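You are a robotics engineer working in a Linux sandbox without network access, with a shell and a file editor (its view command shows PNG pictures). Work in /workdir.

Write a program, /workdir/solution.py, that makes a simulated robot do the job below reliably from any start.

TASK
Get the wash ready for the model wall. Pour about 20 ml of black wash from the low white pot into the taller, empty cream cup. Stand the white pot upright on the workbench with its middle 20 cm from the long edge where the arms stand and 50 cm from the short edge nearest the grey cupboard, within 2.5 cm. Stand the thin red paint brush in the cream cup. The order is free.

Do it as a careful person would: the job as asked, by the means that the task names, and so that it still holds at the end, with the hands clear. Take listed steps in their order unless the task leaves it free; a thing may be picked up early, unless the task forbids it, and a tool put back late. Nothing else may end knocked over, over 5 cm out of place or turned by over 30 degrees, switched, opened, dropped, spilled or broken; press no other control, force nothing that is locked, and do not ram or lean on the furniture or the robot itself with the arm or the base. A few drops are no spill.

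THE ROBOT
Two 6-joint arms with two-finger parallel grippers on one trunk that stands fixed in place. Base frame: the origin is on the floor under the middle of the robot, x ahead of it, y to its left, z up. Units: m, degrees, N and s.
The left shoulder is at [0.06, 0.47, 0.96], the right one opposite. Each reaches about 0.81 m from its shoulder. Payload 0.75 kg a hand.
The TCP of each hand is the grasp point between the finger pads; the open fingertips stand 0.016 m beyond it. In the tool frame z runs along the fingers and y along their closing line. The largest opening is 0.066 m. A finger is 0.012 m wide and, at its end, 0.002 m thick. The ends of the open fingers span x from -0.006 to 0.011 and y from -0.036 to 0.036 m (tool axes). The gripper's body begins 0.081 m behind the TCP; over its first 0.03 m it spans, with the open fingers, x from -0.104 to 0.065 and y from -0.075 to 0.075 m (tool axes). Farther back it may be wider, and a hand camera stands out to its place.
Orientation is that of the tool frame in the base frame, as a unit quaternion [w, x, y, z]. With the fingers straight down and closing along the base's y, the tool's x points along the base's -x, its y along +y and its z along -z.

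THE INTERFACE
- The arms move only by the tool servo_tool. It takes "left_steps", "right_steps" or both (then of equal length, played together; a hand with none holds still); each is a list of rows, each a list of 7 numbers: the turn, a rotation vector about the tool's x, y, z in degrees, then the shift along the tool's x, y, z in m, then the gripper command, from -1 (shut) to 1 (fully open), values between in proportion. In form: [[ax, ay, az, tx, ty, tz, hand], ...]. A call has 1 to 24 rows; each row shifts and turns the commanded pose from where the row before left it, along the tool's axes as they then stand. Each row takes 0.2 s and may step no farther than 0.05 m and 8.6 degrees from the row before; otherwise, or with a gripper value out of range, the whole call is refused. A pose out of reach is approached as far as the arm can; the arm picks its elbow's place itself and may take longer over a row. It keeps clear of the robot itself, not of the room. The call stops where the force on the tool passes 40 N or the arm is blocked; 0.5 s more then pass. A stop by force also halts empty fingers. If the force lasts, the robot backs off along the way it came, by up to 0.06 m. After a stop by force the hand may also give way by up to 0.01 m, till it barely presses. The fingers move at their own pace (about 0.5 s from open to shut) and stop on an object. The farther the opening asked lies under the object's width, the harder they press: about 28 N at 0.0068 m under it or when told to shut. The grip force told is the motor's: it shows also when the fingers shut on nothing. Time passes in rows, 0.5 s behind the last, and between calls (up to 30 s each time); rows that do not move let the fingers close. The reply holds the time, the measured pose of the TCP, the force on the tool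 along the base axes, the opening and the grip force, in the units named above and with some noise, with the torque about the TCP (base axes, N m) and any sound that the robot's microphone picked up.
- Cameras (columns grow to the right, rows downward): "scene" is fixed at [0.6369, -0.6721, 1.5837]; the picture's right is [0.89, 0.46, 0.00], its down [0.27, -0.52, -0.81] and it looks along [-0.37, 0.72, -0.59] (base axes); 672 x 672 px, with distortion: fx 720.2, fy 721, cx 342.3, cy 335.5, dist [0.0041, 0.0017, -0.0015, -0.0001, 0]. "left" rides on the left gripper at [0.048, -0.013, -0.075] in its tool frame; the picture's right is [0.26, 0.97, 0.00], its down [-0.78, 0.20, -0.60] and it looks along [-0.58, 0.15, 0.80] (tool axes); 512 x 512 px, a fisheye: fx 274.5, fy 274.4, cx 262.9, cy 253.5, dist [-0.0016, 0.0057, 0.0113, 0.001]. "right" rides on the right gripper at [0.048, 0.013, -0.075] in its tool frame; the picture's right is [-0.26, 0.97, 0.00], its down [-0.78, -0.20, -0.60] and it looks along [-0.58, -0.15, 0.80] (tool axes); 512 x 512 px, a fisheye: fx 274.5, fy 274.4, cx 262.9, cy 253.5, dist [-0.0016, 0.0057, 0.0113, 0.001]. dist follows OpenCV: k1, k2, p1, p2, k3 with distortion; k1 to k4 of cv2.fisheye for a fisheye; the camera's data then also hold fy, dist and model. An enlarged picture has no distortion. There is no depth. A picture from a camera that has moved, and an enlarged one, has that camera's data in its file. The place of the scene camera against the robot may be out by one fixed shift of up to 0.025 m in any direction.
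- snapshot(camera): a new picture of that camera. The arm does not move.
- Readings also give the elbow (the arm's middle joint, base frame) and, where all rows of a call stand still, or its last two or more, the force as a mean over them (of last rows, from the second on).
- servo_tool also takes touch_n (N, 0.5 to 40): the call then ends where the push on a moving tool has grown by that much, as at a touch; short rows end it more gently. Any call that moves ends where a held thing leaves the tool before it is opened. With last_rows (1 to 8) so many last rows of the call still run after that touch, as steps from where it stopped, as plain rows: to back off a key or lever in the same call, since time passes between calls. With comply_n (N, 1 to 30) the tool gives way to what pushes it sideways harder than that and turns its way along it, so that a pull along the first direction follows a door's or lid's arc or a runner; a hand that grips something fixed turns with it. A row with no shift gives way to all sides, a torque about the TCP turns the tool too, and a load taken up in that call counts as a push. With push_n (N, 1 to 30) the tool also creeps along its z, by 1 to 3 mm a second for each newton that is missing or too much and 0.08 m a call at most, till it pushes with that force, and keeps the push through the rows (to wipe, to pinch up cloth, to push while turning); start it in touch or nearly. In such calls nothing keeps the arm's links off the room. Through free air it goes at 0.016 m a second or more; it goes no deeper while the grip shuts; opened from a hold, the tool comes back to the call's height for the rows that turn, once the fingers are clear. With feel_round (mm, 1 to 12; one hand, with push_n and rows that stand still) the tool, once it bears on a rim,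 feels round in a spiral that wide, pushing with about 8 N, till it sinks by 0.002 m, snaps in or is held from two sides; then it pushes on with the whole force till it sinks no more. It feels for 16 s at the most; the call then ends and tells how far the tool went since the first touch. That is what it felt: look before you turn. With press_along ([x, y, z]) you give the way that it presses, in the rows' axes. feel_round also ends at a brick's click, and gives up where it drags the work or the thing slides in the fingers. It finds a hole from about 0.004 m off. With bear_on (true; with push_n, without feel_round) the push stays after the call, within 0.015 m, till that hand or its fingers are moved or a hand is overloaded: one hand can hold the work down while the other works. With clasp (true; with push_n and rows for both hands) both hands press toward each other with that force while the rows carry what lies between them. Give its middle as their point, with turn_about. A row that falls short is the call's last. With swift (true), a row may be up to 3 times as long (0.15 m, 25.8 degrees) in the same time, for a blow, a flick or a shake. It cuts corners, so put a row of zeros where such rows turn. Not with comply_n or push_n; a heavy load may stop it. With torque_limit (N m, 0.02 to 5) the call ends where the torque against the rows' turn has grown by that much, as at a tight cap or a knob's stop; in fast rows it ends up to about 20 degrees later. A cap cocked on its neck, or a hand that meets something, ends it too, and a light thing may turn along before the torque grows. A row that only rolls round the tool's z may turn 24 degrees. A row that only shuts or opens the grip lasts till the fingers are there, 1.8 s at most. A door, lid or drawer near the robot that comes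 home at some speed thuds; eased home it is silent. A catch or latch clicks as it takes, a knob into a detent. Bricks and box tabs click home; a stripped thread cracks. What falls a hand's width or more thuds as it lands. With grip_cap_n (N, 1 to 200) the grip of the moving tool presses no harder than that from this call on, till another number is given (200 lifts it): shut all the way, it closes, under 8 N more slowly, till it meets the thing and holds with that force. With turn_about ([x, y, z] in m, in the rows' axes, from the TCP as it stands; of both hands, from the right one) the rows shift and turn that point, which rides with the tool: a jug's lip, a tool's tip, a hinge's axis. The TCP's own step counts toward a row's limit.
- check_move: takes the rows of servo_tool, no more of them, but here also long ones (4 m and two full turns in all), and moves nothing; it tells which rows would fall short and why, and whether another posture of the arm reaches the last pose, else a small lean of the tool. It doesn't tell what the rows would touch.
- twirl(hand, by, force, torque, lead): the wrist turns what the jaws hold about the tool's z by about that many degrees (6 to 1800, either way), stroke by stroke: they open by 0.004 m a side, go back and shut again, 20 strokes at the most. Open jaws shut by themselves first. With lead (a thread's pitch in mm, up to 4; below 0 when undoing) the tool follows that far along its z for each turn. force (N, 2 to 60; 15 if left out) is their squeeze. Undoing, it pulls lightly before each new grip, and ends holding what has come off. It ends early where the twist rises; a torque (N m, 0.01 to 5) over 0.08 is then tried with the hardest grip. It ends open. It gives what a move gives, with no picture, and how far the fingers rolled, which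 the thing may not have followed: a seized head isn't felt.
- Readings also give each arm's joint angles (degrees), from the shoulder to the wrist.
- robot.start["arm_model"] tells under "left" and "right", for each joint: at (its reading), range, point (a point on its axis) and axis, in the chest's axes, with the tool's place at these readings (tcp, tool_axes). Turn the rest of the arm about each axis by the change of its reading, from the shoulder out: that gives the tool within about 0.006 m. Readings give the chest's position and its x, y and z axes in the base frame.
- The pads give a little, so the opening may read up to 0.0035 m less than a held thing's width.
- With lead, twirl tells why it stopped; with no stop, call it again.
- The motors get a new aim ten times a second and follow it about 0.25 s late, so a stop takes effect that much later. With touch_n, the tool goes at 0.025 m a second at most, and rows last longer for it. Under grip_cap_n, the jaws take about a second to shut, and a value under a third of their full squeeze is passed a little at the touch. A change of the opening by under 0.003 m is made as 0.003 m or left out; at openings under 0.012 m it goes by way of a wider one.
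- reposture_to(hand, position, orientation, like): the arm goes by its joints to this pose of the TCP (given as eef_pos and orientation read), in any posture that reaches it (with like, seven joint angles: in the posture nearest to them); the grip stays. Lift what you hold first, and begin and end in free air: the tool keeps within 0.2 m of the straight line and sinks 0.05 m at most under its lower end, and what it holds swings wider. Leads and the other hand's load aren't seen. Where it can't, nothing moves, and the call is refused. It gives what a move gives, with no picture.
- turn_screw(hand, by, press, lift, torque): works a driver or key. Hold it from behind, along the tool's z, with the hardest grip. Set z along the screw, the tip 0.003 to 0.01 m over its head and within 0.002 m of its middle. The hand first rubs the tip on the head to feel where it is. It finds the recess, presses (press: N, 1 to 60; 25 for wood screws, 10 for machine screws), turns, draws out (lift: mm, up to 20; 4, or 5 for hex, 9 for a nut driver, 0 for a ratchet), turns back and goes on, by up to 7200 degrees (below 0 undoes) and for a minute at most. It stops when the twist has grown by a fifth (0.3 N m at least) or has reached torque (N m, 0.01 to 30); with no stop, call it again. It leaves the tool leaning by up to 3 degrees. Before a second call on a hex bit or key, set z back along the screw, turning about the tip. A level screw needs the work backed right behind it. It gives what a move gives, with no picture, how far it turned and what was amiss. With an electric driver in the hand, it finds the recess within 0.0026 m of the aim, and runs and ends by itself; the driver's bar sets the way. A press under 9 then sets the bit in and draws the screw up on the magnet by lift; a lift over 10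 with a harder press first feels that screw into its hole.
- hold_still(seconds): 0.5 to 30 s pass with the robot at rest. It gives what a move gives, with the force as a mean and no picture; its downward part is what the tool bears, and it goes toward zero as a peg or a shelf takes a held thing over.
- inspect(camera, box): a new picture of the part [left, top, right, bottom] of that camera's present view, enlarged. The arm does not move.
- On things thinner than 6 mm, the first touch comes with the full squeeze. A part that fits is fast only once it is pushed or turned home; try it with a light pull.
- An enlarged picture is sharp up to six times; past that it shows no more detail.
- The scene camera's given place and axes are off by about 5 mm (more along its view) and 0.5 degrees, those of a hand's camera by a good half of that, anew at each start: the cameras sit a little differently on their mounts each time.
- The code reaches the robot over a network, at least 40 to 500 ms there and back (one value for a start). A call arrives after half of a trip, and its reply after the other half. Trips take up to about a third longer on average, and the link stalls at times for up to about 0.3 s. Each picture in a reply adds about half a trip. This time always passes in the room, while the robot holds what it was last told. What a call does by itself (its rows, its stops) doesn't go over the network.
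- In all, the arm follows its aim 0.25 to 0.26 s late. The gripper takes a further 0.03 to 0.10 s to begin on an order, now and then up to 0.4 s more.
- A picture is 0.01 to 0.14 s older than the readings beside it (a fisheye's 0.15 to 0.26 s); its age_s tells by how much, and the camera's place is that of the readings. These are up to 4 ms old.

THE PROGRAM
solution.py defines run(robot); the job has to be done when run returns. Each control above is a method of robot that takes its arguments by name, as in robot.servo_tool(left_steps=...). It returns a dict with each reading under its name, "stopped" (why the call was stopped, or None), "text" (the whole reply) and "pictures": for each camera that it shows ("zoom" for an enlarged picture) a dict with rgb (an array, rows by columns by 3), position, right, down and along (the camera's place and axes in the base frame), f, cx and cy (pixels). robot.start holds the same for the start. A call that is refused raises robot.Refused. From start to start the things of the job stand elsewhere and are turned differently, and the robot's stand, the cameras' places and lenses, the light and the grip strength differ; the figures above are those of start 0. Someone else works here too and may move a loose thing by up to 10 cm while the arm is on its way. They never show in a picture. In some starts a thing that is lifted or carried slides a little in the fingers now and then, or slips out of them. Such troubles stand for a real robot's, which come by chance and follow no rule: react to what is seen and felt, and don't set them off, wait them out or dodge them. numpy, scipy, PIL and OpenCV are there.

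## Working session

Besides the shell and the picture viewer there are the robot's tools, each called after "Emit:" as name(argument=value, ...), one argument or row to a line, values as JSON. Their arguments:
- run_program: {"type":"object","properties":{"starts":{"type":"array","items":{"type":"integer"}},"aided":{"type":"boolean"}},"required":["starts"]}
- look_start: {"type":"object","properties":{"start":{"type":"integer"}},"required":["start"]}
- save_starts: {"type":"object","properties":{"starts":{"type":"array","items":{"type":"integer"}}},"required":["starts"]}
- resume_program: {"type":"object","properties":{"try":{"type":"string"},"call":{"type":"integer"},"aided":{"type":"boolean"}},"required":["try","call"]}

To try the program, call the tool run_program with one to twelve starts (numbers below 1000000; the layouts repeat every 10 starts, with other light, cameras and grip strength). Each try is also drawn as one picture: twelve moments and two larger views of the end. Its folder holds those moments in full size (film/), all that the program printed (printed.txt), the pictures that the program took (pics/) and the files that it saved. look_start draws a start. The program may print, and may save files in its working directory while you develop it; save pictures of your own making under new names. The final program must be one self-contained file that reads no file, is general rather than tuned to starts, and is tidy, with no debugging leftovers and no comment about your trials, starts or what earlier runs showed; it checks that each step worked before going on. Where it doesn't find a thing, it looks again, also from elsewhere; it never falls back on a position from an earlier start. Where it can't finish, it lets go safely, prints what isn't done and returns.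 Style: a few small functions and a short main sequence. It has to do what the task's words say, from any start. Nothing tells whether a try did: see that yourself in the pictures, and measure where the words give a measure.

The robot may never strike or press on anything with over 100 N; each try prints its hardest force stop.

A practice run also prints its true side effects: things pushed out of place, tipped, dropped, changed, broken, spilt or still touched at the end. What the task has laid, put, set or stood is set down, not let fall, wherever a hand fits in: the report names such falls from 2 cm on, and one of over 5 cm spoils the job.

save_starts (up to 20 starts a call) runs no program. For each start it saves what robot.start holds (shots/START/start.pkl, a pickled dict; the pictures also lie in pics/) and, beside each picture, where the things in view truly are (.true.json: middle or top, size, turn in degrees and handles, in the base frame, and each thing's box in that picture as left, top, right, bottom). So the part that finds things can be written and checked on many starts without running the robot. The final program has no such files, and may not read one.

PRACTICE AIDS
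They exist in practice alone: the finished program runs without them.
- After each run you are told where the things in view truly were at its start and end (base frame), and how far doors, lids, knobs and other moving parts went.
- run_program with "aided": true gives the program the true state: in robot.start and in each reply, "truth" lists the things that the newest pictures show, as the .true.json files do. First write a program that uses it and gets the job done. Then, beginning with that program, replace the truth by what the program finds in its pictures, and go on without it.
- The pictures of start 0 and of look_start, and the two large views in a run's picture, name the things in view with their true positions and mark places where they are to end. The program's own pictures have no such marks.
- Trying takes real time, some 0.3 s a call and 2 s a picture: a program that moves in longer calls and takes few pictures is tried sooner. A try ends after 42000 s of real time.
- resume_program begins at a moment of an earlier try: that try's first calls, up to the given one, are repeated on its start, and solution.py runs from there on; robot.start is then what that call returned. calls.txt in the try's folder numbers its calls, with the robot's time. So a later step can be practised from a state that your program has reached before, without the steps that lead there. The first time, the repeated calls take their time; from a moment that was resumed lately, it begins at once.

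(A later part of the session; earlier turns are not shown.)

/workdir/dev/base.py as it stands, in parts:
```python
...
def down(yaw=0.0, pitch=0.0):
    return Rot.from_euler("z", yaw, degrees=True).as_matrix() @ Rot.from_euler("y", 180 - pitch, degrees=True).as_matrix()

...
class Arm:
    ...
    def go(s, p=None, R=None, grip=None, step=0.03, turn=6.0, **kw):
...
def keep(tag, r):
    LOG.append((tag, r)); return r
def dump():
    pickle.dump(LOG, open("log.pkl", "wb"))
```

Emit:
run_program(
  starts=[0],
  aided=true,
)

```text
start 0: the program ran to its end; ended at 53 s after 53 calls; force stops 0; side effects: none; picture: runs/002_start0/film.png
truly, at the start (base frame, m): wash pot middle [0.532, 0.222, 0.883], turned 133.0 degrees; mixing cup middle [0.386, 0.222, 0.89], turned -102.0 degrees; workbench top [0.75, -0.09, 0.86], turned 90.0 degrees; red paint brush middle [0.359, -0.132, 0.867], turned 91.0 degrees; lid middle [0.4, 0.35, 0.953], turned 65.0 degrees; lid middle [0.408, 0.408, 0.953], turned 77.0 degrees; black paint bottle middle [0.4, 0.35, 0.909], turned 65.0 degrees; lid middle [0.4, 0.466, 0.953], turned 89.0 degrees; white paint bottle middle [0.408, 0.408, 0.909], turned 77.0 degrees; grey paint bottle middle [0.4, 0.466, 0.909], turned 89.0 degrees; lid middle [0.408, 0.524, 0.953], turned 101.0 degrees; dryer speed switch middle [0.487, -0.376, 0.91], slid to 0.0 (shut 0.0, open 0.02); small model wall middle [0.52, 0.38, 0.889], turned -84.0 degrees; umber paint bottle middle [0.408, 0.524, 0.909], turned 101.0 degrees; dryer heat switch middle [0.481, -0.324, 0.902], slid to 0.01 (shut 0.0, open 0.02); lid middle [0.4, 0.582, 0.953], turned 113.0 degrees
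truly, at the end (base frame, m): wash pot middle [0.532, 0.222, 0.883], turned 133.0 degrees; mixing cup middle [0.386, 0.222, 0.89], turned -102.0 degrees; workbench top [0.75, -0.09, 0.86], turned 90.0 degrees; red paint brush middle [0.359, -0.132, 0.867], turned 91.0 degrees; model wall middle [0.456, -0.05, 0.895], turned 137.0 degrees; cracked wall end middle [0.503, -0.095, 0.88], turned 137.0 degrees; dryer heat switch middle [0.481, -0.324, 0.902], slid to 0.01 (shut 0.0, open 0.02); craft mat middle [0.562, -0.154, 0.861], turned 90.0 degrees; green paint brush middle [0.56, -0.119, 0.866], turned 54.0 degrees; lid middle [0.4, 0.35, 0.953], turned 65.0 degrees; square palette middle [0.498, 0.012, 0.864], turned 90.0 degrees; lid middle [0.408, 0.408, 0.953], turned 77.0 degrees; lid middle [0.4, 0.466, 0.953], turned 89.0 degrees; long palette middle [0.443, 0.084, 0.864], turned 90.0 degrees; black paint bottle middle [0.4, 0.35, 0.909], turned 65.0 degrees; white paint bottle middle [0.408, 0.408, 0.909], turned 77.0 degrees
truly, parts that move: dryer speed switch slides from 0 (shut) to 20 (open) mm: 0 at the start, 0 to 0 on the way, 0 at the end; dryer heat switch slides from 0 (shut) to 20 (open) mm: 10 at the start, 10 to 10 on the way, 10 at the end; water spray bottle trigger turns from 0 (shut) to 20 (open) degrees: -0 at the start, -0 to -0 on the way, -0 at the end
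5.6, 0.0, 17.8, 5.2, 121.9, 29.0]
left t 14.2 cmd [0.45 0.45 1.12] err mm [-58.8  14.8 -11.9] deg [-0.6 -9.6  0.1] F [15.4, 0.4, 6.8] w 0.066 q [0.5, 2.2, 0.0, 78.7, 0.8, 109.5, 0.6]
left t 17.0 cmd [0.42 0.6  1.16] err mm [-73.4  15.3 -12.4] deg [ -0.9 -10.7   0. ] F [-11.9, -5.7, -11.4] w 0.066 q [-25.0, 0.9, 0.0, 72.5, -3.4, 115.4, -26.3]
left t 19.9 cmd [0.3  0.72 1.16] err mm [-68.7  20.6 -43. ] deg [ -1.9 -10.2   0.2] F [8.4, 11.7, 9.4] w 0.066 q [-58.4, -5.5, 0.0, 85.5, 1.2, 101.6, -58.2]
left t 22.4 cmd [0.25 0.6  1.1 ] err mm [-58.7  19.2 -43.4] deg [ -1.3 -10.6  -0. ] F [3.2, 8.6, 6.4] w 0.066 q [-58.3, -34.2, 0.0, 122.0, 9.6, 87.7, -58.4]
left t 27.6 cmd [0.4 0.1 1.1] err mm [-62.3  19.4 -12.9] deg [  0.2 -11.2  -0.3] F [-12.8, 17.2, -11.5] w 0.066 q [48.7, 24.1, 0.0, 51.4, 6.9, 110.3, 50.5]
1.51 times; it has an f, cx and cy of its own {'position': array([0.3028, 0.1038, 1.1682]), 'right': array([-0.2489,  0.9677,  0.0406]), 'down': array([0.8589, 0.2011, 0.4711]), 'along': array([ 0.4477,  0.1522, -0.8811]), 'f': 415.4, 'cx': 272.3, 'cy': 398.7, 'age_s': 0.241, 'rgb': (512, 512, 3)}
0.43 times; it has an f, cx and cy of its own {'position': array([0.3028, 0.1038, 1.1682]), 'right': array([-0.2489,  0.9677,  0.0406]), 'down': array([0.8589, 0.2011, 0.4711]), 'along': array([ 0.4477,  0.1522, -0.8811]), 'f': 119.4, 'cx': 255.8, 'cy': 255.8, 'age_s': 0.232, 'rgb': (512, 512, 3)}
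left t 31.9 cmd [0.3  0.35 1.15] err mm [-67.1  12.8 -33.4] deg [ -0.3 -10.6   0.2] F [5.7, -5.9, 6.9] w 0.066 q [37.8, -34.0, 0.0, 110.3, -6.2, 95.2, 36.9]
right t 34.7 cmd [ 0.36 -0.2   1.05] err mm [-3.2 -2.8 -1.6] deg [-0.8  0.5  0.2] F [-11.3, -10.9, -6.2] w 0.066 q [42.1, 8.4, 0.0, 81.6, -0.3, 91.0, 41.9]
right t 39.3 cmd [ 0.36 -0.15  1.  ] err mm [-0.4 -3.5 -0.8] deg [-0.9  0.4 -0.3] F [-12.0, -12.9, -4.7] w 0.066 q [46.7, 16.2, 0.0, 80.0, -0.4, 84.7, -42.9]
right t 41.4 cmd [ 0.36 -0.15  0.94] err mm [ 2.1 -0.2  3.7] deg [-0.3 -0.2 -0.2] F [3.3, 1.8, 6.1] w 0.066 q [46.8, 18.5, 0.0, 87.4, -0.4, 74.2, -43.0]
right t 46.0 cmd [ 0.36 -0.15  1.  ] err mm [  0.4  -0.6 -17.4] deg [-2.2  1.4  0.5] F [0.5, -1.6, -9.0] w 0.066 q [46.9, 18.2, 0.0, 80.3, -0.4, 84.0, 46.4]
right t 50.5 cmd [ 0.36 -0.15  1.  ] err mm [  0.5  -0.3 -13.9] deg [-1.9  1.3  0.6] F [7.1, 9.0, -0.2] w 0.066 q [46.9, 18.0, 0.0, 79.8, -0.3, 84.4, 136.3]
right t 52.5 cmd [ 0.36 -0.15  0.94] err mm [0.7 0.3 4.7] deg [-0.2 -0.3  0.2] F [1.9, 2.5, 7.4] w 0.066 q [46.9, 18.3, 0.0, 87.6, -0.3, 74.1, 136.8]
```

```bash
cd /workdir && ls runs/002_start0 runs/002_start0/pics && tail -n +2 runs/002_start0/printed.txt | cut -c1-420 | head -50; head -20 runs/002_start0/calls.txt | cut -c1-200
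```

```text
runs/002_start0:
calls.txt
film
film.png
log.pkl
pics
printed.txt
solution.py

runs/002_start0/pics:
000_left.json
000_left.png
000_right.json
000_right.png
000_scene.json
000_scene.png
001_scene.json
001_scene.png
002_zoom.json
002_zoom.png
003_zoom.json
003_zoom.png
004_zoom.json
004_zoom.png
011_left.json
011_left.png
012_scene.json
012_scene.png
014_left.json
014_left.png
015_scene.json
015_scene.png
017_left.json
017_left.png
018_scene.json
018_scene.png
020_left.json
020_left.png
021_scene.json
021_scene.png
023_left.json
023_left.png
024_scene.json
024_scene.png
026_left.json
026_left.png
027_scene.json
027_scene.png
029_left.json
029_left.png
030_scene.json
030_scene.png
032_left.json
032_left.png
033_scene.json
033_scene.png
034_zoom.json
034_zoom.png
035_zoom.json
035_zoom.png
039_right.json
039_right.png
040_scene.json
040_scene.png
042_right.json
042_right.png
043_scene.json
043_scene.png
045_right.json
045_right.png
046_scene.json
046_scene.png
048_right.json
048_right.png
049_scene.json
049_scene.png
051_right.json
051_right.png
052_scene.json
052_scene.png
054_right.json
054_right.png
055_scene.json
055_scene.png
taken ['scene']
11.20 times; it has an f, cx and cy of its own {'position': array([ 0.6369, -0.6721,  1.5837]), 'right': array([0.8878, 0.4602, 0.    ]), 'down': array([ 0.2719, -0.5246, -0.8067]), 'along': array([-0.3712,  0.7163, -0.5909]), 'f': 8067.5, 'cx': -2069.2, 'cy': -196.9, 'age_s': 0.031, 'rgb': (672, 672, 3)}
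11.19 times; it has an f, cx and cy of its own {'position': array([ 0.6369, -0.6721,  1.5837]), 'right': array([0.8878, 0.4602, 0.    ]), 'down': array([ 0.2719, -0.5246, -0.8067]), 'along': array([-0.3712,  0.7163, -0.5909]), 'f': 8056.6, 'cx': -1047.9, 'cy': 151.2, 'age_s': 0.046, 'rgb': (672, 672, 3)}
6.00 times; it has an f, cx and cy of its own {'position': array([ 0.6369, -0.6721,  1.5837]), 'right': array([0.8878, 0.4602, 0.    ]), 'down': array([ 0.2719, -0.5246, -0.8067]), 'along': array([-0.3712,  0.7163, -0.5909]), 'f': 4319.1, 'cx': 313.6, 'cy': -746.3, 'age_s': 0.038, 'rgb': (672, 672, 3)}
left t 2.9 cmd [0.35 0.25 1.12] err mm [-1.3  2.6  0.3] deg [ 0.1  0.  -0.1] F [-9.7, 8.6, -10.5] w 0.066 q [37.0, 1.6, 0.0, 76.5, 0.0, 102.0, 36.8]
clock: 2.9
left_eef_pos: [0.3487, 0.2526, 1.1203]
left_orientation: [0.0, 0.001, 1.0, 0.001]
left_ft_force: [-9.7, 8.6, -10.5]
left_moment: [-0.2, -0.24, -0.07]
left_width: 0.066
left_grasp_force: 0.1
left_joint angles: [37.0, 1.6, 0.0, 76.5, 0.0, 102.0, 36.8]
left_elbow: [0.114, 0.4291, 1.2581]
right_eef_pos: [0.3001, -0.4698, 1.1576]
right_orientation: [-0.003, -0.002, 1.0, -0.003]
right_ft_force: [0.7, -0.6, 0.6]
right_moment: [0.07, -0.02, 0.08]
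right_width: 0.066
right_grasp_force: 0.1
right_joint angles: [0.3, -19.3, 0.0, 90.9, -0.4, 108.8, -0.1]
right_elbow: [0.0168, -0.47, 1.2631]
left joints allow a turn about the tool's z of: [210.0, -130.0]
chest position: [0.0001, -0.0, 0.9599]
chest axes: [[1.0, 0.0, 0.0], [0.0, 1.0, 0.0], [0.0, 0.0, 1.0]] [] ['stopped', 'text', 'clock', 'left_eef_pos', 'left_orientation', 'left_ft_force', 'left_moment', 'left_width', 'left_grasp_force', 'left_joint angles', 'left_elbow', 'right_eef_pos', 'right_orientation', 'right_ft_force', 'right_moment', 'right_width', 'right_grasp_force', 'right_joint angles', 'right_elbow', "left joints allow a turn about the tool's
left t 3.8 cmd [0.35 0.25 1.12] err mm [-0.7  2.2  0.1] deg [ 0.1  0.  -0.1] F [-10.6, 9.7, -9.3] w 0.066 q [37.0, 1.8, 0.0, 76.3, 0.0, 102.0, 36.8]
left t 4.7 cmd [0.35 0.25 1.12] err mm [-0.7  2.2  0.1] deg [ 0.1  0.  -0.1] F [-10.2, 9.5, -9.9] w 0.066 q [37.0, 1.8, 0.0, 76.3, 0.0, 102.0, 36.8]
left t 5.7 cmd [0.35 0.25 1.12] err mm [-0.7  2.2  0.2] deg [ 0.1  0.  -0.1] F [-11.0, 7.9, -10.0] w 0.066 q [37.0, 1.8, 0.0, 76.3, 0.0, 102.0, 36.8]
left t 6.6 cmd [0.35 0.25 1.12] err mm [-0.7  2.2  0.2] deg [ 0.1  0.  -0.1] F [-10.4, 10.0, -10.5] w 0.066 q [37.0, 1.8, 0.0, 76.3, 0.0, 102.0, 36.8]
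left t 8.9 cmd [0.45 0.25 1.08] err mm [-1.6  0.5  0.7] deg [0.1 0.1 0. ] F [-16.0, 10.1, -10.3] w 0.066 q [29.5, 18.5, 0.0, 61.0, 0.0, 100.8, 29.5]
left t 10.8 cmd [0.55 0.22 1.05] err mm [-44.7  10.5  13.9] deg [ -1.6 -13.3   0.3] F [-24.6, 11.9, -25.6] w 0.066 q [26.5, 45.6, 0.0, 17.8, 5.2, 121.9, 29.0]
left t 14.2 cmd [0.45 0.45 1.12] err mm [-58.8  14.8 -11.9] deg [-0.6 -9.6  0.1] F [15.4, 0.4, 6.8] w 0.066 q [0.5, 2.2, 0.0, 78.7, 0.8, 109.5, 0.6]
left t 17.0 cmd [0.42 0.6  1.16] err mm [-73.4  15.3 -12.4] deg [ -0.9 -10.7   0. ] F [-11.9, -5.7, -11.4] w 0.066 q [-25.0, 0.9, 0.0, 72.5, -3.4, 115.4, -26.3]
left t 19.9 cmd [0.3  0.72 1.16] err mm [-68.7  20.6 -43. ] deg [ -1.9 -10.2   0.2] F [8.4, 11.7, 9.4] w 0.066 q [-58.4, -5.5, 0.0, 85.5, 1.2, 101.6, -58.2]
left t 22.4 cmd [0.25 0.6  1.1 ] err mm [-58.7  19.2 -43.4] deg [ -1.3 -10.6  -0. ] F [3.2, 8.6, 6.4] w 0.066 q [-58.3, -34.2, 0.0, 122.0, 9.6, 87.7, -58.4]
left t 27.6 cmd [0.4 0.1 1.1] err mm [-62.3  19.4 -12.9] deg [  0.2 -11.2  -0.3] F [-12.8, 17.2, -11.5] w 0.066 q [48.7, 24.1, 0.0, 51.4, 6.9, 110.3, 50.5]
1.51 times; it has an f, cx and cy of its own {'position': array([0.3028, 0.1038, 1.1682]), 'right': array([-0.2489,  0.9677,  0.0406]), 'down': array([0.8589, 0.2011, 0.4711]), 'along': array([ 0.4477,  0.1522, -0.8811]), 'f': 415.4, 'cx': 272.3, 'cy': 398.7, 'age_s': 0.241, 'rgb': (512, 512, 3)}
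0.43 times; it has an f, cx and cy of its own {'position': array([0.3028, 0.1038, 1.1682]), 'right': array([-0.2489,  0.9677,  0.0406]), 'down': array([0.8589, 0.2011, 0.4711]), 'along': array([ 0.4477,  0.1522, -0.8811]), 'f': 119.4, 'cx': 255.8, 'cy': 255.8, 'age_s': 0.232, 'rgb': (512, 512, 3)}
left t 31.9 cmd [0.3  0.35 1.15] err mm [-67.1  12.8 -33.4] deg [ -0.3 -10.6   0.2] F [5.7, -5.9, 6.9] w 0.066 q [37.8, -34.0, 0.0, 110.3, -6.2, 95.2, 36.9]
right t 34.7 cmd [ 0.36 -0.2   1.05] err mm [-3.2 -2.8 -1.6] deg [-0.8  0.5  0.2] F [-11.3, -10.9, -6.2] w 0.066 q [42.1, 8.4, 0.0, 81.6, -0.3, 91.0, 41.9]
right t 39.3 cmd [ 0.36 -0.15  1.  ] err mm [-0.4 -3.5 -0.8] deg [-0.9  0.4 -0.3] F [-12.0, -12.9, -4.7] w 0.066 q [46.7, 16.2, 0.0, 80.0, -0.4, 84.7, -42.9]
right t 41.4 cmd [ 0.36 -0.15  0.94] err mm [ 2.1 -0.2  3.7] deg [-0.3 -0.2 -0.2] F [3.3, 1.8, 6.1] w 0.066 q [46.8, 18.5, 0.0, 87.4, -0.4, 74.2, -43.0]
right t 46.0 cmd [ 0.36 -0.15  1.  ] err mm [  0.4  -0.6 -17.4] deg [-2.2  1.4  0.5] F [0.5, -1.6, -9.0] w 0.066 q [46.9, 18.2, 0.0, 80.3, -0.4, 84.0, 46.4]
right t 50.5 cmd [ 0.36 -0.15  1.  ] err mm [  0.5  -0.3 -13.9] deg [-1.9  1.3  0.6] F [7.1, 9.0, -0.2] w 0.066 q [46.9, 18.0, 0.0, 79.8, -0.3, 84.4, 136.3]
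right t 52.5 cmd [ 0.36 -0.15  0.94] err mm [0.7 0.3 4.7] deg [-0.2 -0.3  0.2] F [1.9, 2.5, 7.4] w 0.066 q [46.9, 18.3, 0.0, 87.6, -0.3, 74.1, 136.8]
1 0.2 s snapshot
2 0.7 s inspect
3 1.0 s inspect
4 1.4 s inspect
5 2.9 s servo_tool
6 3.8 s servo_tool
7 4.7 s servo_tool
8 5.7 s servo_tool
9 6.6 s servo_tool
10 6.9 s snapshot
11 7.3 s snapshot
12 8.9 s servo_tool
13 9.1 s snapshot
14 9.5 s snapshot
15 10.8 s servo_tool
16 11.0 s snapshot
17 11.5 s snapshot
18 14.2 s servo_tool
19 14.5 s snapshot
20 14.9 s snapshot
```

```bash
cd /workdir && cat > dev/mo.py <<'E'
import sys,cv2,numpy as np
def mont(fs,out,cols=3,size=512):
    ims=[]
    for f in fs:
        im=cv2.imread(f) if isinstance(f,str) else f
        im=cv2.resize(im,(size,size),interpolation=cv2.INTER_AREA)
        if isinstance(f,str): cv2.putText(im,f.split('/')[-1][:-4],(5,18),0,.55,(0,255,255),1)
        ims.append(im)
    while len(ims)%cols: ims.append(np.zeros_like(ims[0]))
    cv2.imwrite(out,np.vstack([np.hstack(ims[i:i+cols]) for i in range(0,len(ims),cols)]))
if __name__=='__main__':
    mont(sys.argv[3:],'/workdir/dev/v.png',int(sys.argv[1]),int(sys.argv[2]))
E
cd runs/002_start0/pics; python3 /workdir/dev/mo.py 3 480 002_zoom.png 003_zoom.png 004_zoom.png 011_left.png 014_left.png 017_left.png 023_left.png 026_left.png 054_right.png
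```

```text
(no output)
```

View /workdir/dev/v.png

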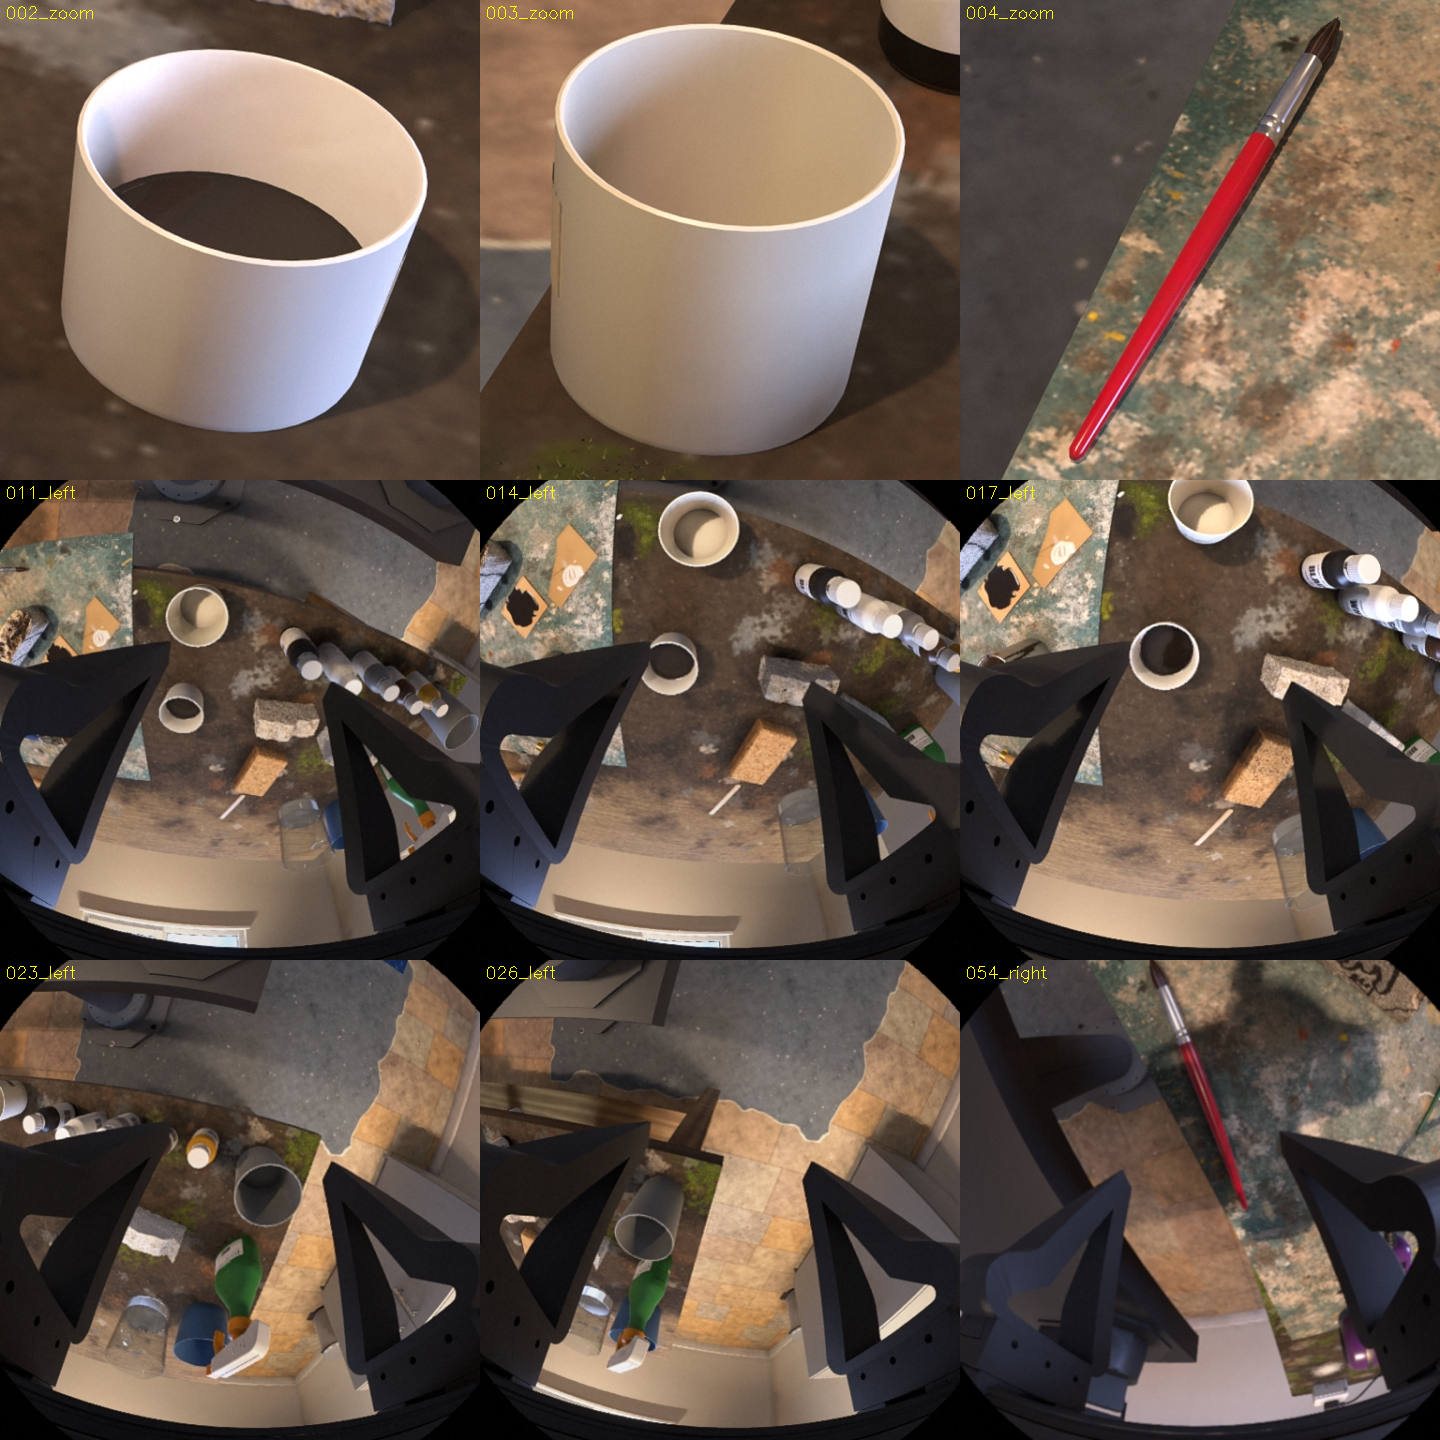

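```bash
cd /workdir && cat > dev/kin.py <<'E'
import numpy as np
from scipy.spatial.transform import Rotation as Rot
J=[0,1,3,4,5,6]
def fk(m,q):
    R,t=np.eye(3),np.array([0,0,0.96]); ax=[];pt=[]
    for j,a in zip(J,q):
        u=np.array(m['axis'][j]);u=u/np.linalg.norm(u);c=np.array(m['point'][j])
        ax.append(R@u);pt.append(R@c+t)
        Q=Rot.from_rotvec(u*np.radians(a-m['at'][j])).as_matrix()
        t=t+R@(c-Q@c);R=R@Q
    p=R@np.array(m['tcp'])+t
    Rt=R@Rot.from_matrix(np.array(m['tool_axes']).T).as_matrix()
    Jm=np.array([np.r_[np.cross(a,p-c),a*0.2] for a,c in zip(ax,pt)]).T
    return p,Rt,Jm
def ik(m,p,R,q,n=60):
    lo,hi=np.array(m['range'])[J].T
    q=np.array(q,float)
    for i in range(n):
        pp,RR,Jm=fk(m,q)
        e=np.r_[p-pp,0.2*Rot.from_matrix(R@RR.T).as_rotvec()]
        if np.linalg.norm(e)<1e-4: break
        d=np.degrees(np.linalg.solve(Jm.T@Jm+1e-5*np.eye(6),Jm.T@e))
        q=np.clip(q+d*min(1,15/np.abs(d).max()),lo,hi)
    return q,np.linalg.norm(e)
E
cat dev/base.py dev/kin.py > solution.py; cat >> solution.py <<'E'
def run(robot):
    keep('start', robot.start)
    L, Rr = Arm(robot, 'left'), Arm(robot, 'right')
    Rr.go([0.25,-0.5,1.15],down())
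    L.go([0.22,0.55,1.15],down())
    keep('scene', robot.snapshot(camera='scene'))
    for p, R in [([0.35,0.25,1.12],down()),([0.45,0.25,1.08],down()),([0.45,0.15,1.03],down()),([0.55,0.2,1.03],down(0,10)),([0.62,0.2,1.03],down(-20,30)),([0.55,0.2,1.03],down(-20,45)),([0.45,0.2,1.05],down(-20,45)),([0.45,0.2,1.03],down(0,0)),([0.45,0.2,1.03],down(-90,0)),([0.45,0.2,1.03],down(0,0)),([0.45,0.2,1.03],down(90,0)),([0.40,0.35,1.15],down(0,0)),([0.33,0.48,1.15],down(0,0)),([0.30,0.60,1.15],down(0,0)),([0.30,0.72,1.15],down(0,0)),([0.33,0.48,1.15],down(0,0)),([0.35,0.25,1.12],down())]:
        L.go(p, R)
        r = keep('left', robot.snapshot(camera='left'))
    L.go([0.25,0.5,1.15],down())
    for p, R in [([0.45,-0.2,1.08],down(0)),([0.42,-0.15,1.03],down(90)),([0.36,-0.15,0.97],down(90)),([0.40,-0.15,1.03],down(0)),([0.40,-0.15,1.03],down(-90)),([0.36,-0.15,0.97],down(-90)),([0.4,-0.1,1.08],down(0,20)),([0.4,0.0,1.08],down(40,30))]:
        Rr.go(p, R)
        r = keep('right', robot.snapshot(camera='right'))
    dump()
E
cat > dev/cam.py <<'E'
import numpy as np, cv2
def axes(c): return np.array([c['right'],c['down'],c['along']],float)
def project(c,P):
    x,y,z=np.moveaxis((np.asarray(P,float)-c['position'])@axes(c).T,-1,0)
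    k=c.get('dist',np.zeros(5))
    if c.get('model')=='fisheye':
        r=np.hypot(x,y)+1e-12;t=np.arctan2(r,z)
        s=t*(1+k[0]*t**2+k[1]*t**4+k[2]*t**6+k[3]*t**8)/r;u,v=x*s,y*s
    else:
        z=np.maximum(z,1e-3);x,y=x/z,y/z;r2=np.minimum(x*x+y*y,2)
        s=1+k[0]*r2+k[1]*r2**2+k[4]*r2**3
        u,v=x*s+2*k[2]*x*y+k[3]*(r2+2*x*x),y*s+k[2]*(r2+2*y*y)+2*k[3]*x*y
    return np.stack([c['f']*u+c['cx'],c.get('fy',c['f'])*v+c['cy']],-1)
def rays(c,px):
    K=np.array([[c['f'],0,c['cx']],[0,c.get('fy',c['f']),c['cy']],[0,0,1.]])
    px=np.asarray(px,float).reshape(-1,1,2);k=np.array(c.get('dist',np.zeros(5)),float)
    n=(cv2.fisheye if c.get('model')=='fisheye' else cv2).undistortPoints(px,K,k).reshape(-1,2)
    d=np.c_[n,np.ones(len(n))]@axes(c)
    return d/np.linalg.norm(d,axis=1)[:,None]
def on_plane(c,px,z):
    d=rays(c,px);return c['position']+d*((z-c['position'][2])/d[:,2])[:,None]
def sample(c,P,img=None):
    m=project(c,P).astype(np.float32)
    return cv2.remap(c['rgb'] if img is None else img,m[...,0],m[...,1],cv2.INTER_LINEAR)
def grid(x0,x1,y0,y1,res,z):
    X,Y=np.meshgrid(np.arange(x0,x1,res),np.arange(y0,y1,res),indexing='ij')
    return np.stack([X,Y,np.full_like(X,z)],-1)
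E
```

```text
(no output)
```

Emit:
run_program(
  starts=[4,1,19],
  aided=true,
)

```text
start 4: the program ran to its end; ended at 89 s after 54 calls; force stops 0; side effects: none; picture: runs/003_start4/film.png
truly, at the start (base frame, m): wash pot middle [0.655, 0.2, 0.883], turned -74.0 degrees; mixing cup middle [0.391, 0.174, 0.89], turned -106.0 degrees; workbench top [0.7, -0.14, 0.86], turned 90.0 degrees; red paint brush middle [0.309, -0.182, 0.867], turned 91.0 degrees; lid middle [0.35, 0.3, 0.953], turned 65.0 degrees; lid middle [0.358, 0.358, 0.953], turned 77.0 degrees; lid middle [0.35, 0.416, 0.953], turned 89.0 degrees; black paint bottle middle [0.35, 0.3, 0.909], turned 65.0 degrees; white paint bottle middle [0.358, 0.358, 0.909], turned 77.0 degrees; lid middle [0.358, 0.474, 0.953], turned 101.0 degrees; grey paint bottle middle [0.35, 0.416, 0.909], turned 89.0 degrees; dryer speed switch middle [0.437, -0.426, 0.91], slid to 0.0 (shut 0.0, open 0.02); small model wall middle [0.47, 0.33, 0.889], turned -84.0 degrees; umber paint bottle middle [0.358, 0.474, 0.909], turned 101.0 degrees; dryer heat switch middle [0.431, -0.374, 0.902], slid to 0.01 (shut 0.0, open 0.02); lid middle [0.35, 0.532, 0.953], turned 113.0 degrees
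truly, at the end (base frame, m): wash pot middle [0.655, 0.2, 0.883], turned -74.0 degrees; mixing cup middle [0.391, 0.174, 0.89], turned -106.0 degrees; workbench top [0.7, -0.14, 0.86], turned 90.0 degrees; red paint brush middle [0.309, -0.182, 0.867], turned 91.0 degrees; model wall middle [0.406, -0.1, 0.895], turned 137.0 degrees; long palette middle [0.393, 0.034, 0.864], turned 90.0 degrees; square palette middle [0.448, -0.038, 0.864], turned 90.0 degrees; lid middle [0.35, 0.532, 0.953], turned 113.0 degrees; rinse tin middle [0.528, 0.015, 0.901], turned 90.0 degrees; lid middle [0.358, 0.474, 0.953], turned 101.0 degrees; lid middle [0.35, 0.416, 0.953], turned 89.0 degrees; foam offcut middle [0.33, 0.082, 0.861], turned 140.0 degrees; cracked wall end middle [0.453, -0.145, 0.88], turned 137.0 degrees; lid middle [0.358, 0.358, 0.953], turned 77.0 degrees; ochre paint bottle middle [0.35, 0.532, 0.909], turned 113.0 degrees; umber paint bottle middle [0.358, 0.474, 0.909], turned 101.0 degrees
truly, parts that move: dryer speed switch slides from 0 (shut) to 20 (open) mm: 0 at the start, 0 to 0 on the way, 0 at the end; dryer heat switch slides from 0 (shut) to 20 (open) mm: 10 at the start, 10 to 10 on the way, 10 at the end; water spray bottle trigger turns from 0 (shut) to 20 (open) degrees: -0 at the start, -0 to -0 on the way, -0 at the end
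, 0.0, 93.7, 34.2]
left t 37.9 cmd [0.45 0.2  1.03] err mm [-0.3 -0.1  0. ] deg [-0.   0.2 -0.3] F [3.4, -2.3, 5.4] w 0.0659 q [34.7, 23.7, 0.0, 62.8, 0.1, 93.6, 124.3]
left t 42.4 cmd [0.4  0.35 1.15] err mm [  3.2  -1.4 -11.7] deg [0.3 1.8 0.1] F [0.6, -1.5, -8.2] w 0.0659 q [19.3, 4.4, 0.0, 69.4, 0.3, 108.0, 19.4]
left t 45.0 cmd [0.33 0.48 1.15] err mm [ 2.3  1.3 -5.6] deg [-0.5  1.1 -0.1] F [11.8, -0.6, 10.0] w 0.0659 q [-2.7, -13.7, 0.0, 88.5, 0.4, 106.3, -2.7]
left t 47.5 cmd [0.3  0.6  1.15] err mm [-2.8 -0.4 -3.1] deg [-0.7  0.3 -0.1] F [-9.1, -6.5, -10.6] w 0.0659 q [-29.0, -14.3, 0.0, 88.6, 0.5, 106.3, -29.0]
left t 49.8 cmd [0.3  0.72 1.15] err mm [-2.4  2.1 -5.2] deg [-0.8 -0.1 -0. ] F [-9.7, -10.7, -12.3] w 0.0659 q [-47.1, 0.2, 0.0, 73.3, 0.6, 107.0, -46.9]
left t 53.1 cmd [0.33 0.48 1.15] err mm [ 4.5  1.9 -3.2] deg [-0.8  0.8  0.1] F [12.2, 1.3, 7.4] w 0.0659 q [-3.0, -13.4, 0.0, 87.7, 0.8, 106.5, -2.7]
left t 56.4 cmd [0.35 0.25 1.12] err mm [-3.   3.5  3. ] deg [-0.2  0.2 -0. ] F [-11.2, 8.3, -10.1] w 0.0659 q [36.9, 1.3, 0.0, 76.2, 0.3, 102.5, 36.9]
left t 59.7 cmd [0.25 0.5  1.15] err mm [ 3.   0.  -1.4] deg [-0.5  0.2 -0.1] F [11.0, 0.4, 6.8] w 0.0659 q [-9.3, -27.9, 0.0, 99.4, 0.5, 108.9, -9.3]
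right t 63.3 cmd [ 0.45 -0.2   1.08] err mm [ 0.2 -4.2 -2.4] deg [-0.2  0.1  0.2] F [-19.4, -14.6, -12.9] w 0.0659 q [34.3, 25.2, 0.0, 51.1, -0.1, 103.9, 34.1]
right t 67.9 cmd [ 0.42 -0.15  1.03] err mm [ 1.5 -0.9 -0.1] deg [-0.3  0.  -0.5] F [5.3, 3.4, 6.9] w 0.0659 q [41.5, 25.8, 0.0, 59.4, -0.3, 95.0, -48.0]
right t 70.0 cmd [ 0.36 -0.15  0.97] err mm [  4.   -2.3 -12.2] deg [-1.8  1.3  0.2] F [15.6, 14.9, 0.9] w 0.0659 q [46.4, 19.2, 0.0, 83.6, -0.3, 79.5, -43.6]
right t 74.5 cmd [ 0.4  -0.15  1.03] err mm [-1.1 -0.1 -2. ] deg [-0.3 -0.2  0.6] F [-16.3, -14.3, -8.5] w 0.0659 q [43.5, 21.8, 0.0, 66.1, -0.4, 92.3, 42.9]
right t 79.1 cmd [ 0.4  -0.15  1.03] err mm [-0.6  0.2 -0.6] deg [-0.5 -0.2  0.2] F [-16.0, -15.1, -9.4] w 0.0659 q [43.5, 22.0, 0.0, 65.4, -0.4, 92.8, 133.4]
right t 81.1 cmd [ 0.36 -0.15  0.97] err mm [  3.7   1.3 -12.2] deg [-1.9  1.2 -0.2] F [16.6, 15.3, 2.0] w 0.0659 q [46.8, 19.6, 0.0, 82.9, -0.4, 79.6, 137.0]
right t 85.8 cmd [ 0.4  -0.1   1.08] err mm [ 0.2 -2.6 -3.5] deg [-0.6  0.4 -0.5] F [-11.4, -15.5, -8.7] w 0.0659 q [53.6, 21.1, 0.0, 60.0, -16.2, 87.7, 52.9]
right t 88.6 cmd [0.4  0.   1.08] err mm [ 0.4 -4.4 -3.8] deg [-1.1  0.2 -0.5] F [-11.8, -19.7, -8.5] w 0.0659 q [56.9, 26.7, 0.0, 53.8, -9.5, 71.9, 17.8]

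start 1: the program ran to its end; ended at 96 s after 54 calls; force stops 0; side effects: none; picture: runs/003_start1/film.png
truly, at the start (base frame, m): wash pot middle [0.632, 0.251, 0.883], turned -136.0 degrees; mixing cup middle [0.411, 0.202, 0.89], turned 54.0 degrees; workbench top [0.75, -0.09, 0.86], turned 90.0 degrees; red paint brush middle [0.359, -0.132, 0.867], turned 91.0 degrees; lid middle [0.4, 0.35, 0.953], turned 65.0 degrees; black paint bottle middle [0.4, 0.35, 0.909], turned 65.0 degrees; lid middle [0.408, 0.408, 0.953], turned 77.0 degrees; dryer speed switch middle [0.487, -0.376, 0.91], slid to 0.0 (shut 0.0, open 0.02); white paint bottle middle [0.408, 0.408, 0.909], turned 77.0 degrees; lid middle [0.4, 0.466, 0.953], turned 89.0 degrees; long palette middle [0.443, 0.084, 0.864], turned 90.0 degrees; dryer heat switch middle [0.481, -0.324, 0.902], slid to 0.01 (shut 0.0, open 0.02); hair dryer middle [0.537, -0.369, 0.9], turned 6.0 degrees; grey paint bottle middle [0.4, 0.466, 0.909], turned 89.0 degrees; lid middle [0.408, 0.524, 0.953], turned 101.0 degrees; small model wall middle [0.52, 0.38, 0.889], turned -84.0 degrees
truly, at the end (base frame, m): wash pot middle [0.632, 0.251, 0.883], turned -136.0 degrees; mixing cup middle [0.411, 0.202, 0.89], turned 54.0 degrees; workbench top [0.75, -0.09, 0.86], turned 90.0 degrees; red paint brush middle [0.359, -0.132, 0.867], turned 91.0 degrees; model wall middle [0.456, -0.05, 0.895], turned 137.0 degrees; long palette middle [0.443, 0.084, 0.864], turned 90.0 degrees; square palette middle [0.498, 0.012, 0.864], turned 90.0 degrees; cracked wall end middle [0.503, -0.095, 0.88], turned 137.0 degrees; lid middle [0.4, 0.466, 0.953], turned 89.0 degrees; lid middle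 [0.408, 0.524, 0.953], turned 101.0 degrees; foam offcut middle [0.38, 0.132, 0.861], turned 140.0 degrees; lid middle [0.4, 0.582, 0.953], turned 113.0 degrees; rinse tin middle [0.578, 0.065, 0.901], turned 90.0 degrees; lid middle [0.408, 0.408, 0.953], turned 77.0 degrees; lid middle [0.4, 0.35, 0.953], turned 65.0 degrees; green paint brush middle [0.56, -0.119, 0.866], turned 54.0 degrees
truly, parts that move: dryer speed switch slides from 0 (shut) to 20 (open) mm: 0 at the start, 0 to 0 on the way, 0 at the end; dryer heat switch slides from 0 (shut) to 20 (open) mm: 10 at the start, 10 to 10 on the way, 10 at the end; water spray bottle trigger turns from 0 (shut) to 20 (open) degrees: -0 at the start, -0 to -0 on the way, -0 at the end
.8, 34.6]
left t 41.5 cmd [0.45 0.2  1.03] err mm [-0.4 -0.9  1. ] deg [-0.2  0.  -0.2] F [-10.0, 6.8, -3.9] w 0.0659 q [34.7, 23.7, 0.0, 62.5, 0.2, 93.7, 124.5]
left t 46.1 cmd [0.4  0.35 1.15] err mm [  4.2  -3.7 -12.7] deg [0.3 1.9 0.1] F [-0.5, -1.3, -8.9] w 0.0659 q [19.6, 4.7, 0.0, 69.2, 0.4, 108.0, 19.8]
left t 48.8 cmd [0.33 0.48 1.15] err mm [ 5.  -1.3 -3.9] deg [-0.5  0.8 -0. ] F [13.8, -0.1, 11.1] w 0.0659 q [-2.1, -13.3, 0.0, 87.8, 0.5, 106.4, -2.0]
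left t 51.5 cmd [0.3  0.6  1.15] err mm [-4.2 -2.8 -3.8] deg [-0.9  0.5 -0. ] F [-10.2, -6.4, -11.3] w 0.0659 q [-28.8, -14.7, 0.0, 89.1, 0.6, 106.4, -28.7]
left t 53.9 cmd [0.3  0.72 1.15] err mm [-0.8 -2.6 -5.3] deg [-1.   0.   0.1] F [-10.2, -11.3, -12.7] w 0.0659 q [-46.4, -0.2, 0.0, 73.9, 0.7, 107.1, -46.2]
left t 57.4 cmd [0.33 0.48 1.15] err mm [ 3.9  2.  -4.6] deg [-0.6  0.9  0.2] F [11.4, 2.0, 6.3] w 0.0659 q [-2.9, -13.5, 0.0, 88.1, 0.6, 106.3, -2.6]
left t 60.8 cmd [0.35 0.25 1.12] err mm [-2.6  2.8  1.8] deg [-0.   0.3  0.1] F [-11.7, 10.6, -11.5] w 0.0659 q [37.0, 1.6, 0.0, 76.2, 0.2, 102.5, 37.1]
left t 64.5 cmd [0.25 0.5  1.15] err mm [ 3.6 -0.7 -1.9] deg [-0.5  0.2 -0. ] F [11.7, 1.0, 9.3] w 0.0659 q [-9.1, -27.9, 0.0, 99.5, 0.5, 108.7, -9.0]
right t 68.1 cmd [ 0.45 -0.2   1.08] err mm [-1.9  0.7 -1.7] deg [-0.6  0.2 -0. ] F [-19.8, -14.8, -13.3] w 0.0659 q [35.0, 25.7, 0.0, 50.1, -0.3, 104.6, 34.9]
right t 72.8 cmd [ 0.42 -0.15  1.03] err mm [ 2.3 -0.3 -3.7] deg [-1.   0.  -0.6] F [9.4, 8.7, 8.0] w 0.0659 q [41.7, 26.3, 0.0, 59.3, -0.7, 95.1, -47.8]
right t 75.1 cmd [ 0.36 -0.15  0.97] err mm [  2.2  -0.6 -14.6] deg [-1.9  0.8  0.2] F [14.9, 16.0, 2.1] w 0.0659 q [46.9, 19.1, 0.0, 84.2, -0.7, 78.7, -43.1]
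right t 79.7 cmd [ 0.4  -0.15  1.03] err mm [-0.7 -1.1 -2.1] deg [-0.6 -0.2  0.5] F [-17.4, -16.1, -9.7] w 0.0659 q [43.5, 21.8, 0.0, 66.0, -0.6, 92.4, 42.9]
right t 84.4 cmd [ 0.4  -0.15  1.03] err mm [-0.5 -1.5 -1.3] deg [-0.8 -0.   0.2] F [-11.1, -10.3, -4.4] w 0.0659 q [43.4, 22.0, 0.0, 65.6, -0.6, 92.9, 133.1]
right t 86.7 cmd [ 0.36 -0.15  0.97] err mm [  2.4  -0.4 -14.6] deg [-2.   1.1 -0. ] F [14.9, 15.2, 2.2] w 0.0659 q [46.9, 19.3, 0.0, 83.9, -0.6, 78.9, 136.9]
right t 91.5 cmd [ 0.4  -0.1   1.08] err mm [ 0.4 -1.5 -2.9] deg [-0.8  0.2 -0.4] F [-13.2, -18.9, -11.7] w 0.0659 q [53.7, 21.4, 0.0, 59.6, -16.4, 87.9, 52.9]
right t 94.7 cmd [0.4  0.   1.08] err mm [ 0.9 -2.6 -4.3] deg [-1.1  0.1 -0.7] F [-13.3, -22.2, -10.0] w 0.0659 q [57.0, 27.2, 0.0, 53.1, -9.6, 72.1, 18.1]

start 19: the program ran to its end; ended at 74 s after 54 calls; force stops 0; side effects: none; picture: runs/003_start19/film.png
truly, at the start (base frame, m): wash pot middle [0.633, 0.138, 0.883], turned -40.0 degrees; mixing cup middle [0.399, 0.13, 0.89], turned -34.0 degrees; workbench top [0.75, -0.19, 0.86], turned 90.0 degrees; red paint brush middle [0.359, -0.232, 0.867], turned 91.0 degrees; lid middle [0.4, 0.25, 0.953], turned 65.0 degrees; lid middle [0.408, 0.308, 0.953], turned 77.0 degrees; black paint bottle middle [0.4, 0.25, 0.909], turned 65.0 degrees; lid middle [0.4, 0.366, 0.953], turned 89.0 degrees; white paint bottle middle [0.408, 0.308, 0.909], turned 77.0 degrees; grey paint bottle middle [0.4, 0.366, 0.909], turned 89.0 degrees; lid middle [0.408, 0.424, 0.953], turned 101.0 degrees; long palette middle [0.443, -0.016, 0.864], turned 90.0 degrees; model wall middle [0.456, -0.15, 0.895], turned 137.0 degrees; small model wall middle [0.52, 0.28, 0.889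], turned -84.0 degrees; umber paint bottle middle [0.408, 0.424, 0.909], turned 101.0 degrees; square palette middle [0.498, -0.088, 0.864], turned 90.0 degrees
truly, at the end (base frame, m): wash pot middle [0.633, 0.138, 0.883], turned -40.0 degrees; mixing cup middle [0.399, 0.13, 0.89], turned -34.0 degrees; workbench top [0.75, -0.19, 0.86], turned 90.0 degrees; red paint brush middle [0.359, -0.232, 0.867], turned 91.0 degrees; foam offcut middle [0.38, 0.032, 0.861], turned 140.0 degrees; long palette middle [0.443, -0.016, 0.864], turned 90.0 degrees; lid middle [0.4, 0.482, 0.953], turned 113.0 degrees; lid middle [0.408, 0.424, 0.953], turned 101.0 degrees; model wall middle [0.456, -0.15, 0.895], turned 137.0 degrees; square palette middle [0.498, -0.088, 0.864], turned 90.0 degrees; rinse tin middle [0.578, -0.035, 0.901], turned 90.0 degrees; lid middle [0.4, 0.366, 0.953], turned 89.0 degrees; lid middle [0.4, 0.25, 0.953], turned 65.0 degrees; ochre paint bottle middle [0.4, 0.482, 0.909], turned 113.0 degrees; umber paint bottle middle [0.408, 0.424, 0.909], turned 101.0 degrees; brush pot middle [0.425, 0.57, 0.913], turned 90.0 degrees
truly, parts that move: dryer heat switch slides from 0 (shut) to 20 (open) mm: 10 at the start, 10 to 10 on the way, 10 at the end; water spray bottle trigger turns from 0 (shut) to 20 (open) degrees: -0 at the start, -0 to -0 on the way, -0 at the end
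.1] w 0.066 q [34.6, 23.4, 0.0, 62.8, 0.3, 93.6, 34.1]
left t 33.5 cmd [0.45 0.2  1.03] err mm [-0.7  0.4  2. ] deg [-0.4  0.1 -0.1] F [0.4, -0.5, 3.0] w 0.066 q [34.6, 23.4, 0.0, 62.8, 0.4, 93.6, 124.4]
left t 37.4 cmd [0.4  0.35 1.15] err mm [  3.9  -0.7 -10.3] deg [0.2 1.8 0.3] F [4.6, -2.0, -5.4] w 0.066 q [19.1, 4.5, 0.0, 69.1, 0.4, 108.3, 19.5]
left t 39.2 cmd [0.33 0.48 1.15] err mm [ 3.7  0.5 -3.9] deg [-0.8  0.7  0.1] F [13.3, 0.1, 8.7] w 0.066 q [-2.8, -13.6, 0.0, 88.0, 0.8, 106.3, -2.5]
left t 40.9 cmd [0.3  0.6  1.15] err mm [-3.8 -0.4 -3.2] deg [-1.1  0.   0.1] F [-10.0, -5.0, -8.6] w 0.066 q [-29.5, -14.5, 0.0, 88.8, 1.0, 106.3, -29.1]
left t 42.5 cmd [0.3  0.72 1.15] err mm [-3.3 -0.3 -5.8] deg [-1.1 -0.2  0.2] F [-8.4, -10.0, -11.5] w 0.066 q [-47.0, -0.2, 0.0, 73.9, 1.0, 107.0, -46.7]
left t 45.1 cmd [0.33 0.48 1.15] err mm [ 1.5  3.6 -4.8] deg [-1.1  1.   0.1] F [9.7, 1.1, 6.6] w 0.066 q [-3.7, -13.8, 0.0, 88.5, 1.1, 106.4, -3.3]
left t 47.5 cmd [0.35 0.25 1.12] err mm [-4.   4.2  3. ] deg [-0.5  0.1 -0. ] F [-9.9, 8.8, -8.6] w 0.066 q [36.8, 0.9, 0.0, 76.8, 0.4, 102.1, 36.9]
left t 50.4 cmd [0.25 0.5  1.15] err mm [ 2.5  0.8 -1.9] deg [-0.9  0.1 -0. ] F [9.0, 2.1, 6.4] w 0.066 q [-10.0, -28.0, 0.0, 99.6, 0.9, 108.8, -9.8]
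right t 53.6 cmd [ 0.45 -0.2   1.08] err mm [-2.1 -3.3  2.6] deg [0.8 0.2 0. ] F [-20.0, -14.1, -12.9] w 0.066 q [34.2, 24.6, 0.0, 51.0, 0.9, 104.1, 34.3]
right t 57.4 cmd [ 0.42 -0.15  1.03] err mm [ 0.4 -1.3  8.8] deg [ 0.7 -0.4 -0.6] F [4.2, 3.3, 7.3] w 0.066 q [41.3, 24.8, 0.0, 59.2, 0.3, 95.1, -48.1]
right t 58.8 cmd [ 0.36 -0.15  0.97] err mm [ 2.8  0.4 -8. ] deg [-0.5  0.8  0.2] F [14.7, 14.1, 1.9] w 0.066 q [46.5, 18.4, 0.0, 84.0, 0.3, 78.6, -43.7]
right t 62.7 cmd [ 0.4  -0.15  1.03] err mm [-3.1 -0.3  3.5] deg [ 0.6 -0.3  0.3] F [-17.0, -14.8, -9.8] w 0.066 q [43.4, 20.9, 0.0, 66.4, 0.3, 92.1, 42.9]
right t 66.5 cmd [ 0.4  -0.15  1.03] err mm [-2.2 -0.7  3.5] deg [0.5 0.2 0.5] F [-16.1, -14.7, -9.1] w 0.066 q [43.2, 21.2, 0.0, 65.9, 0.5, 92.6, 132.7]
right t 67.9 cmd [ 0.36 -0.15  0.97] err mm [ 1.3  0.  -6.5] deg [-0.5  1.  -0.2] F [14.9, 15.5, 2.2] w 0.066 q [46.5, 18.1, 0.0, 84.1, 0.4, 78.8, 136.5]
right t 71.9 cmd [ 0.4  -0.1   1.08] err mm [-2.2 -4.1  2.5] deg [ 0.3  0.3 -0.4] F [-11.9, -17.4, -10.1] w 0.066 q [53.5, 20.1, 0.0, 60.5, -15.6, 87.5, 52.9]
right t 74.1 cmd [0.4  0.   1.08] err mm [-0.9 -5.2  4.3] deg [ 0.1  0.3 -0.6] F [-12.0, -19.7, -10.1] w 0.066 q [56.8, 25.7, 0.0, 54.0, -8.8, 71.6, 18.2]
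```

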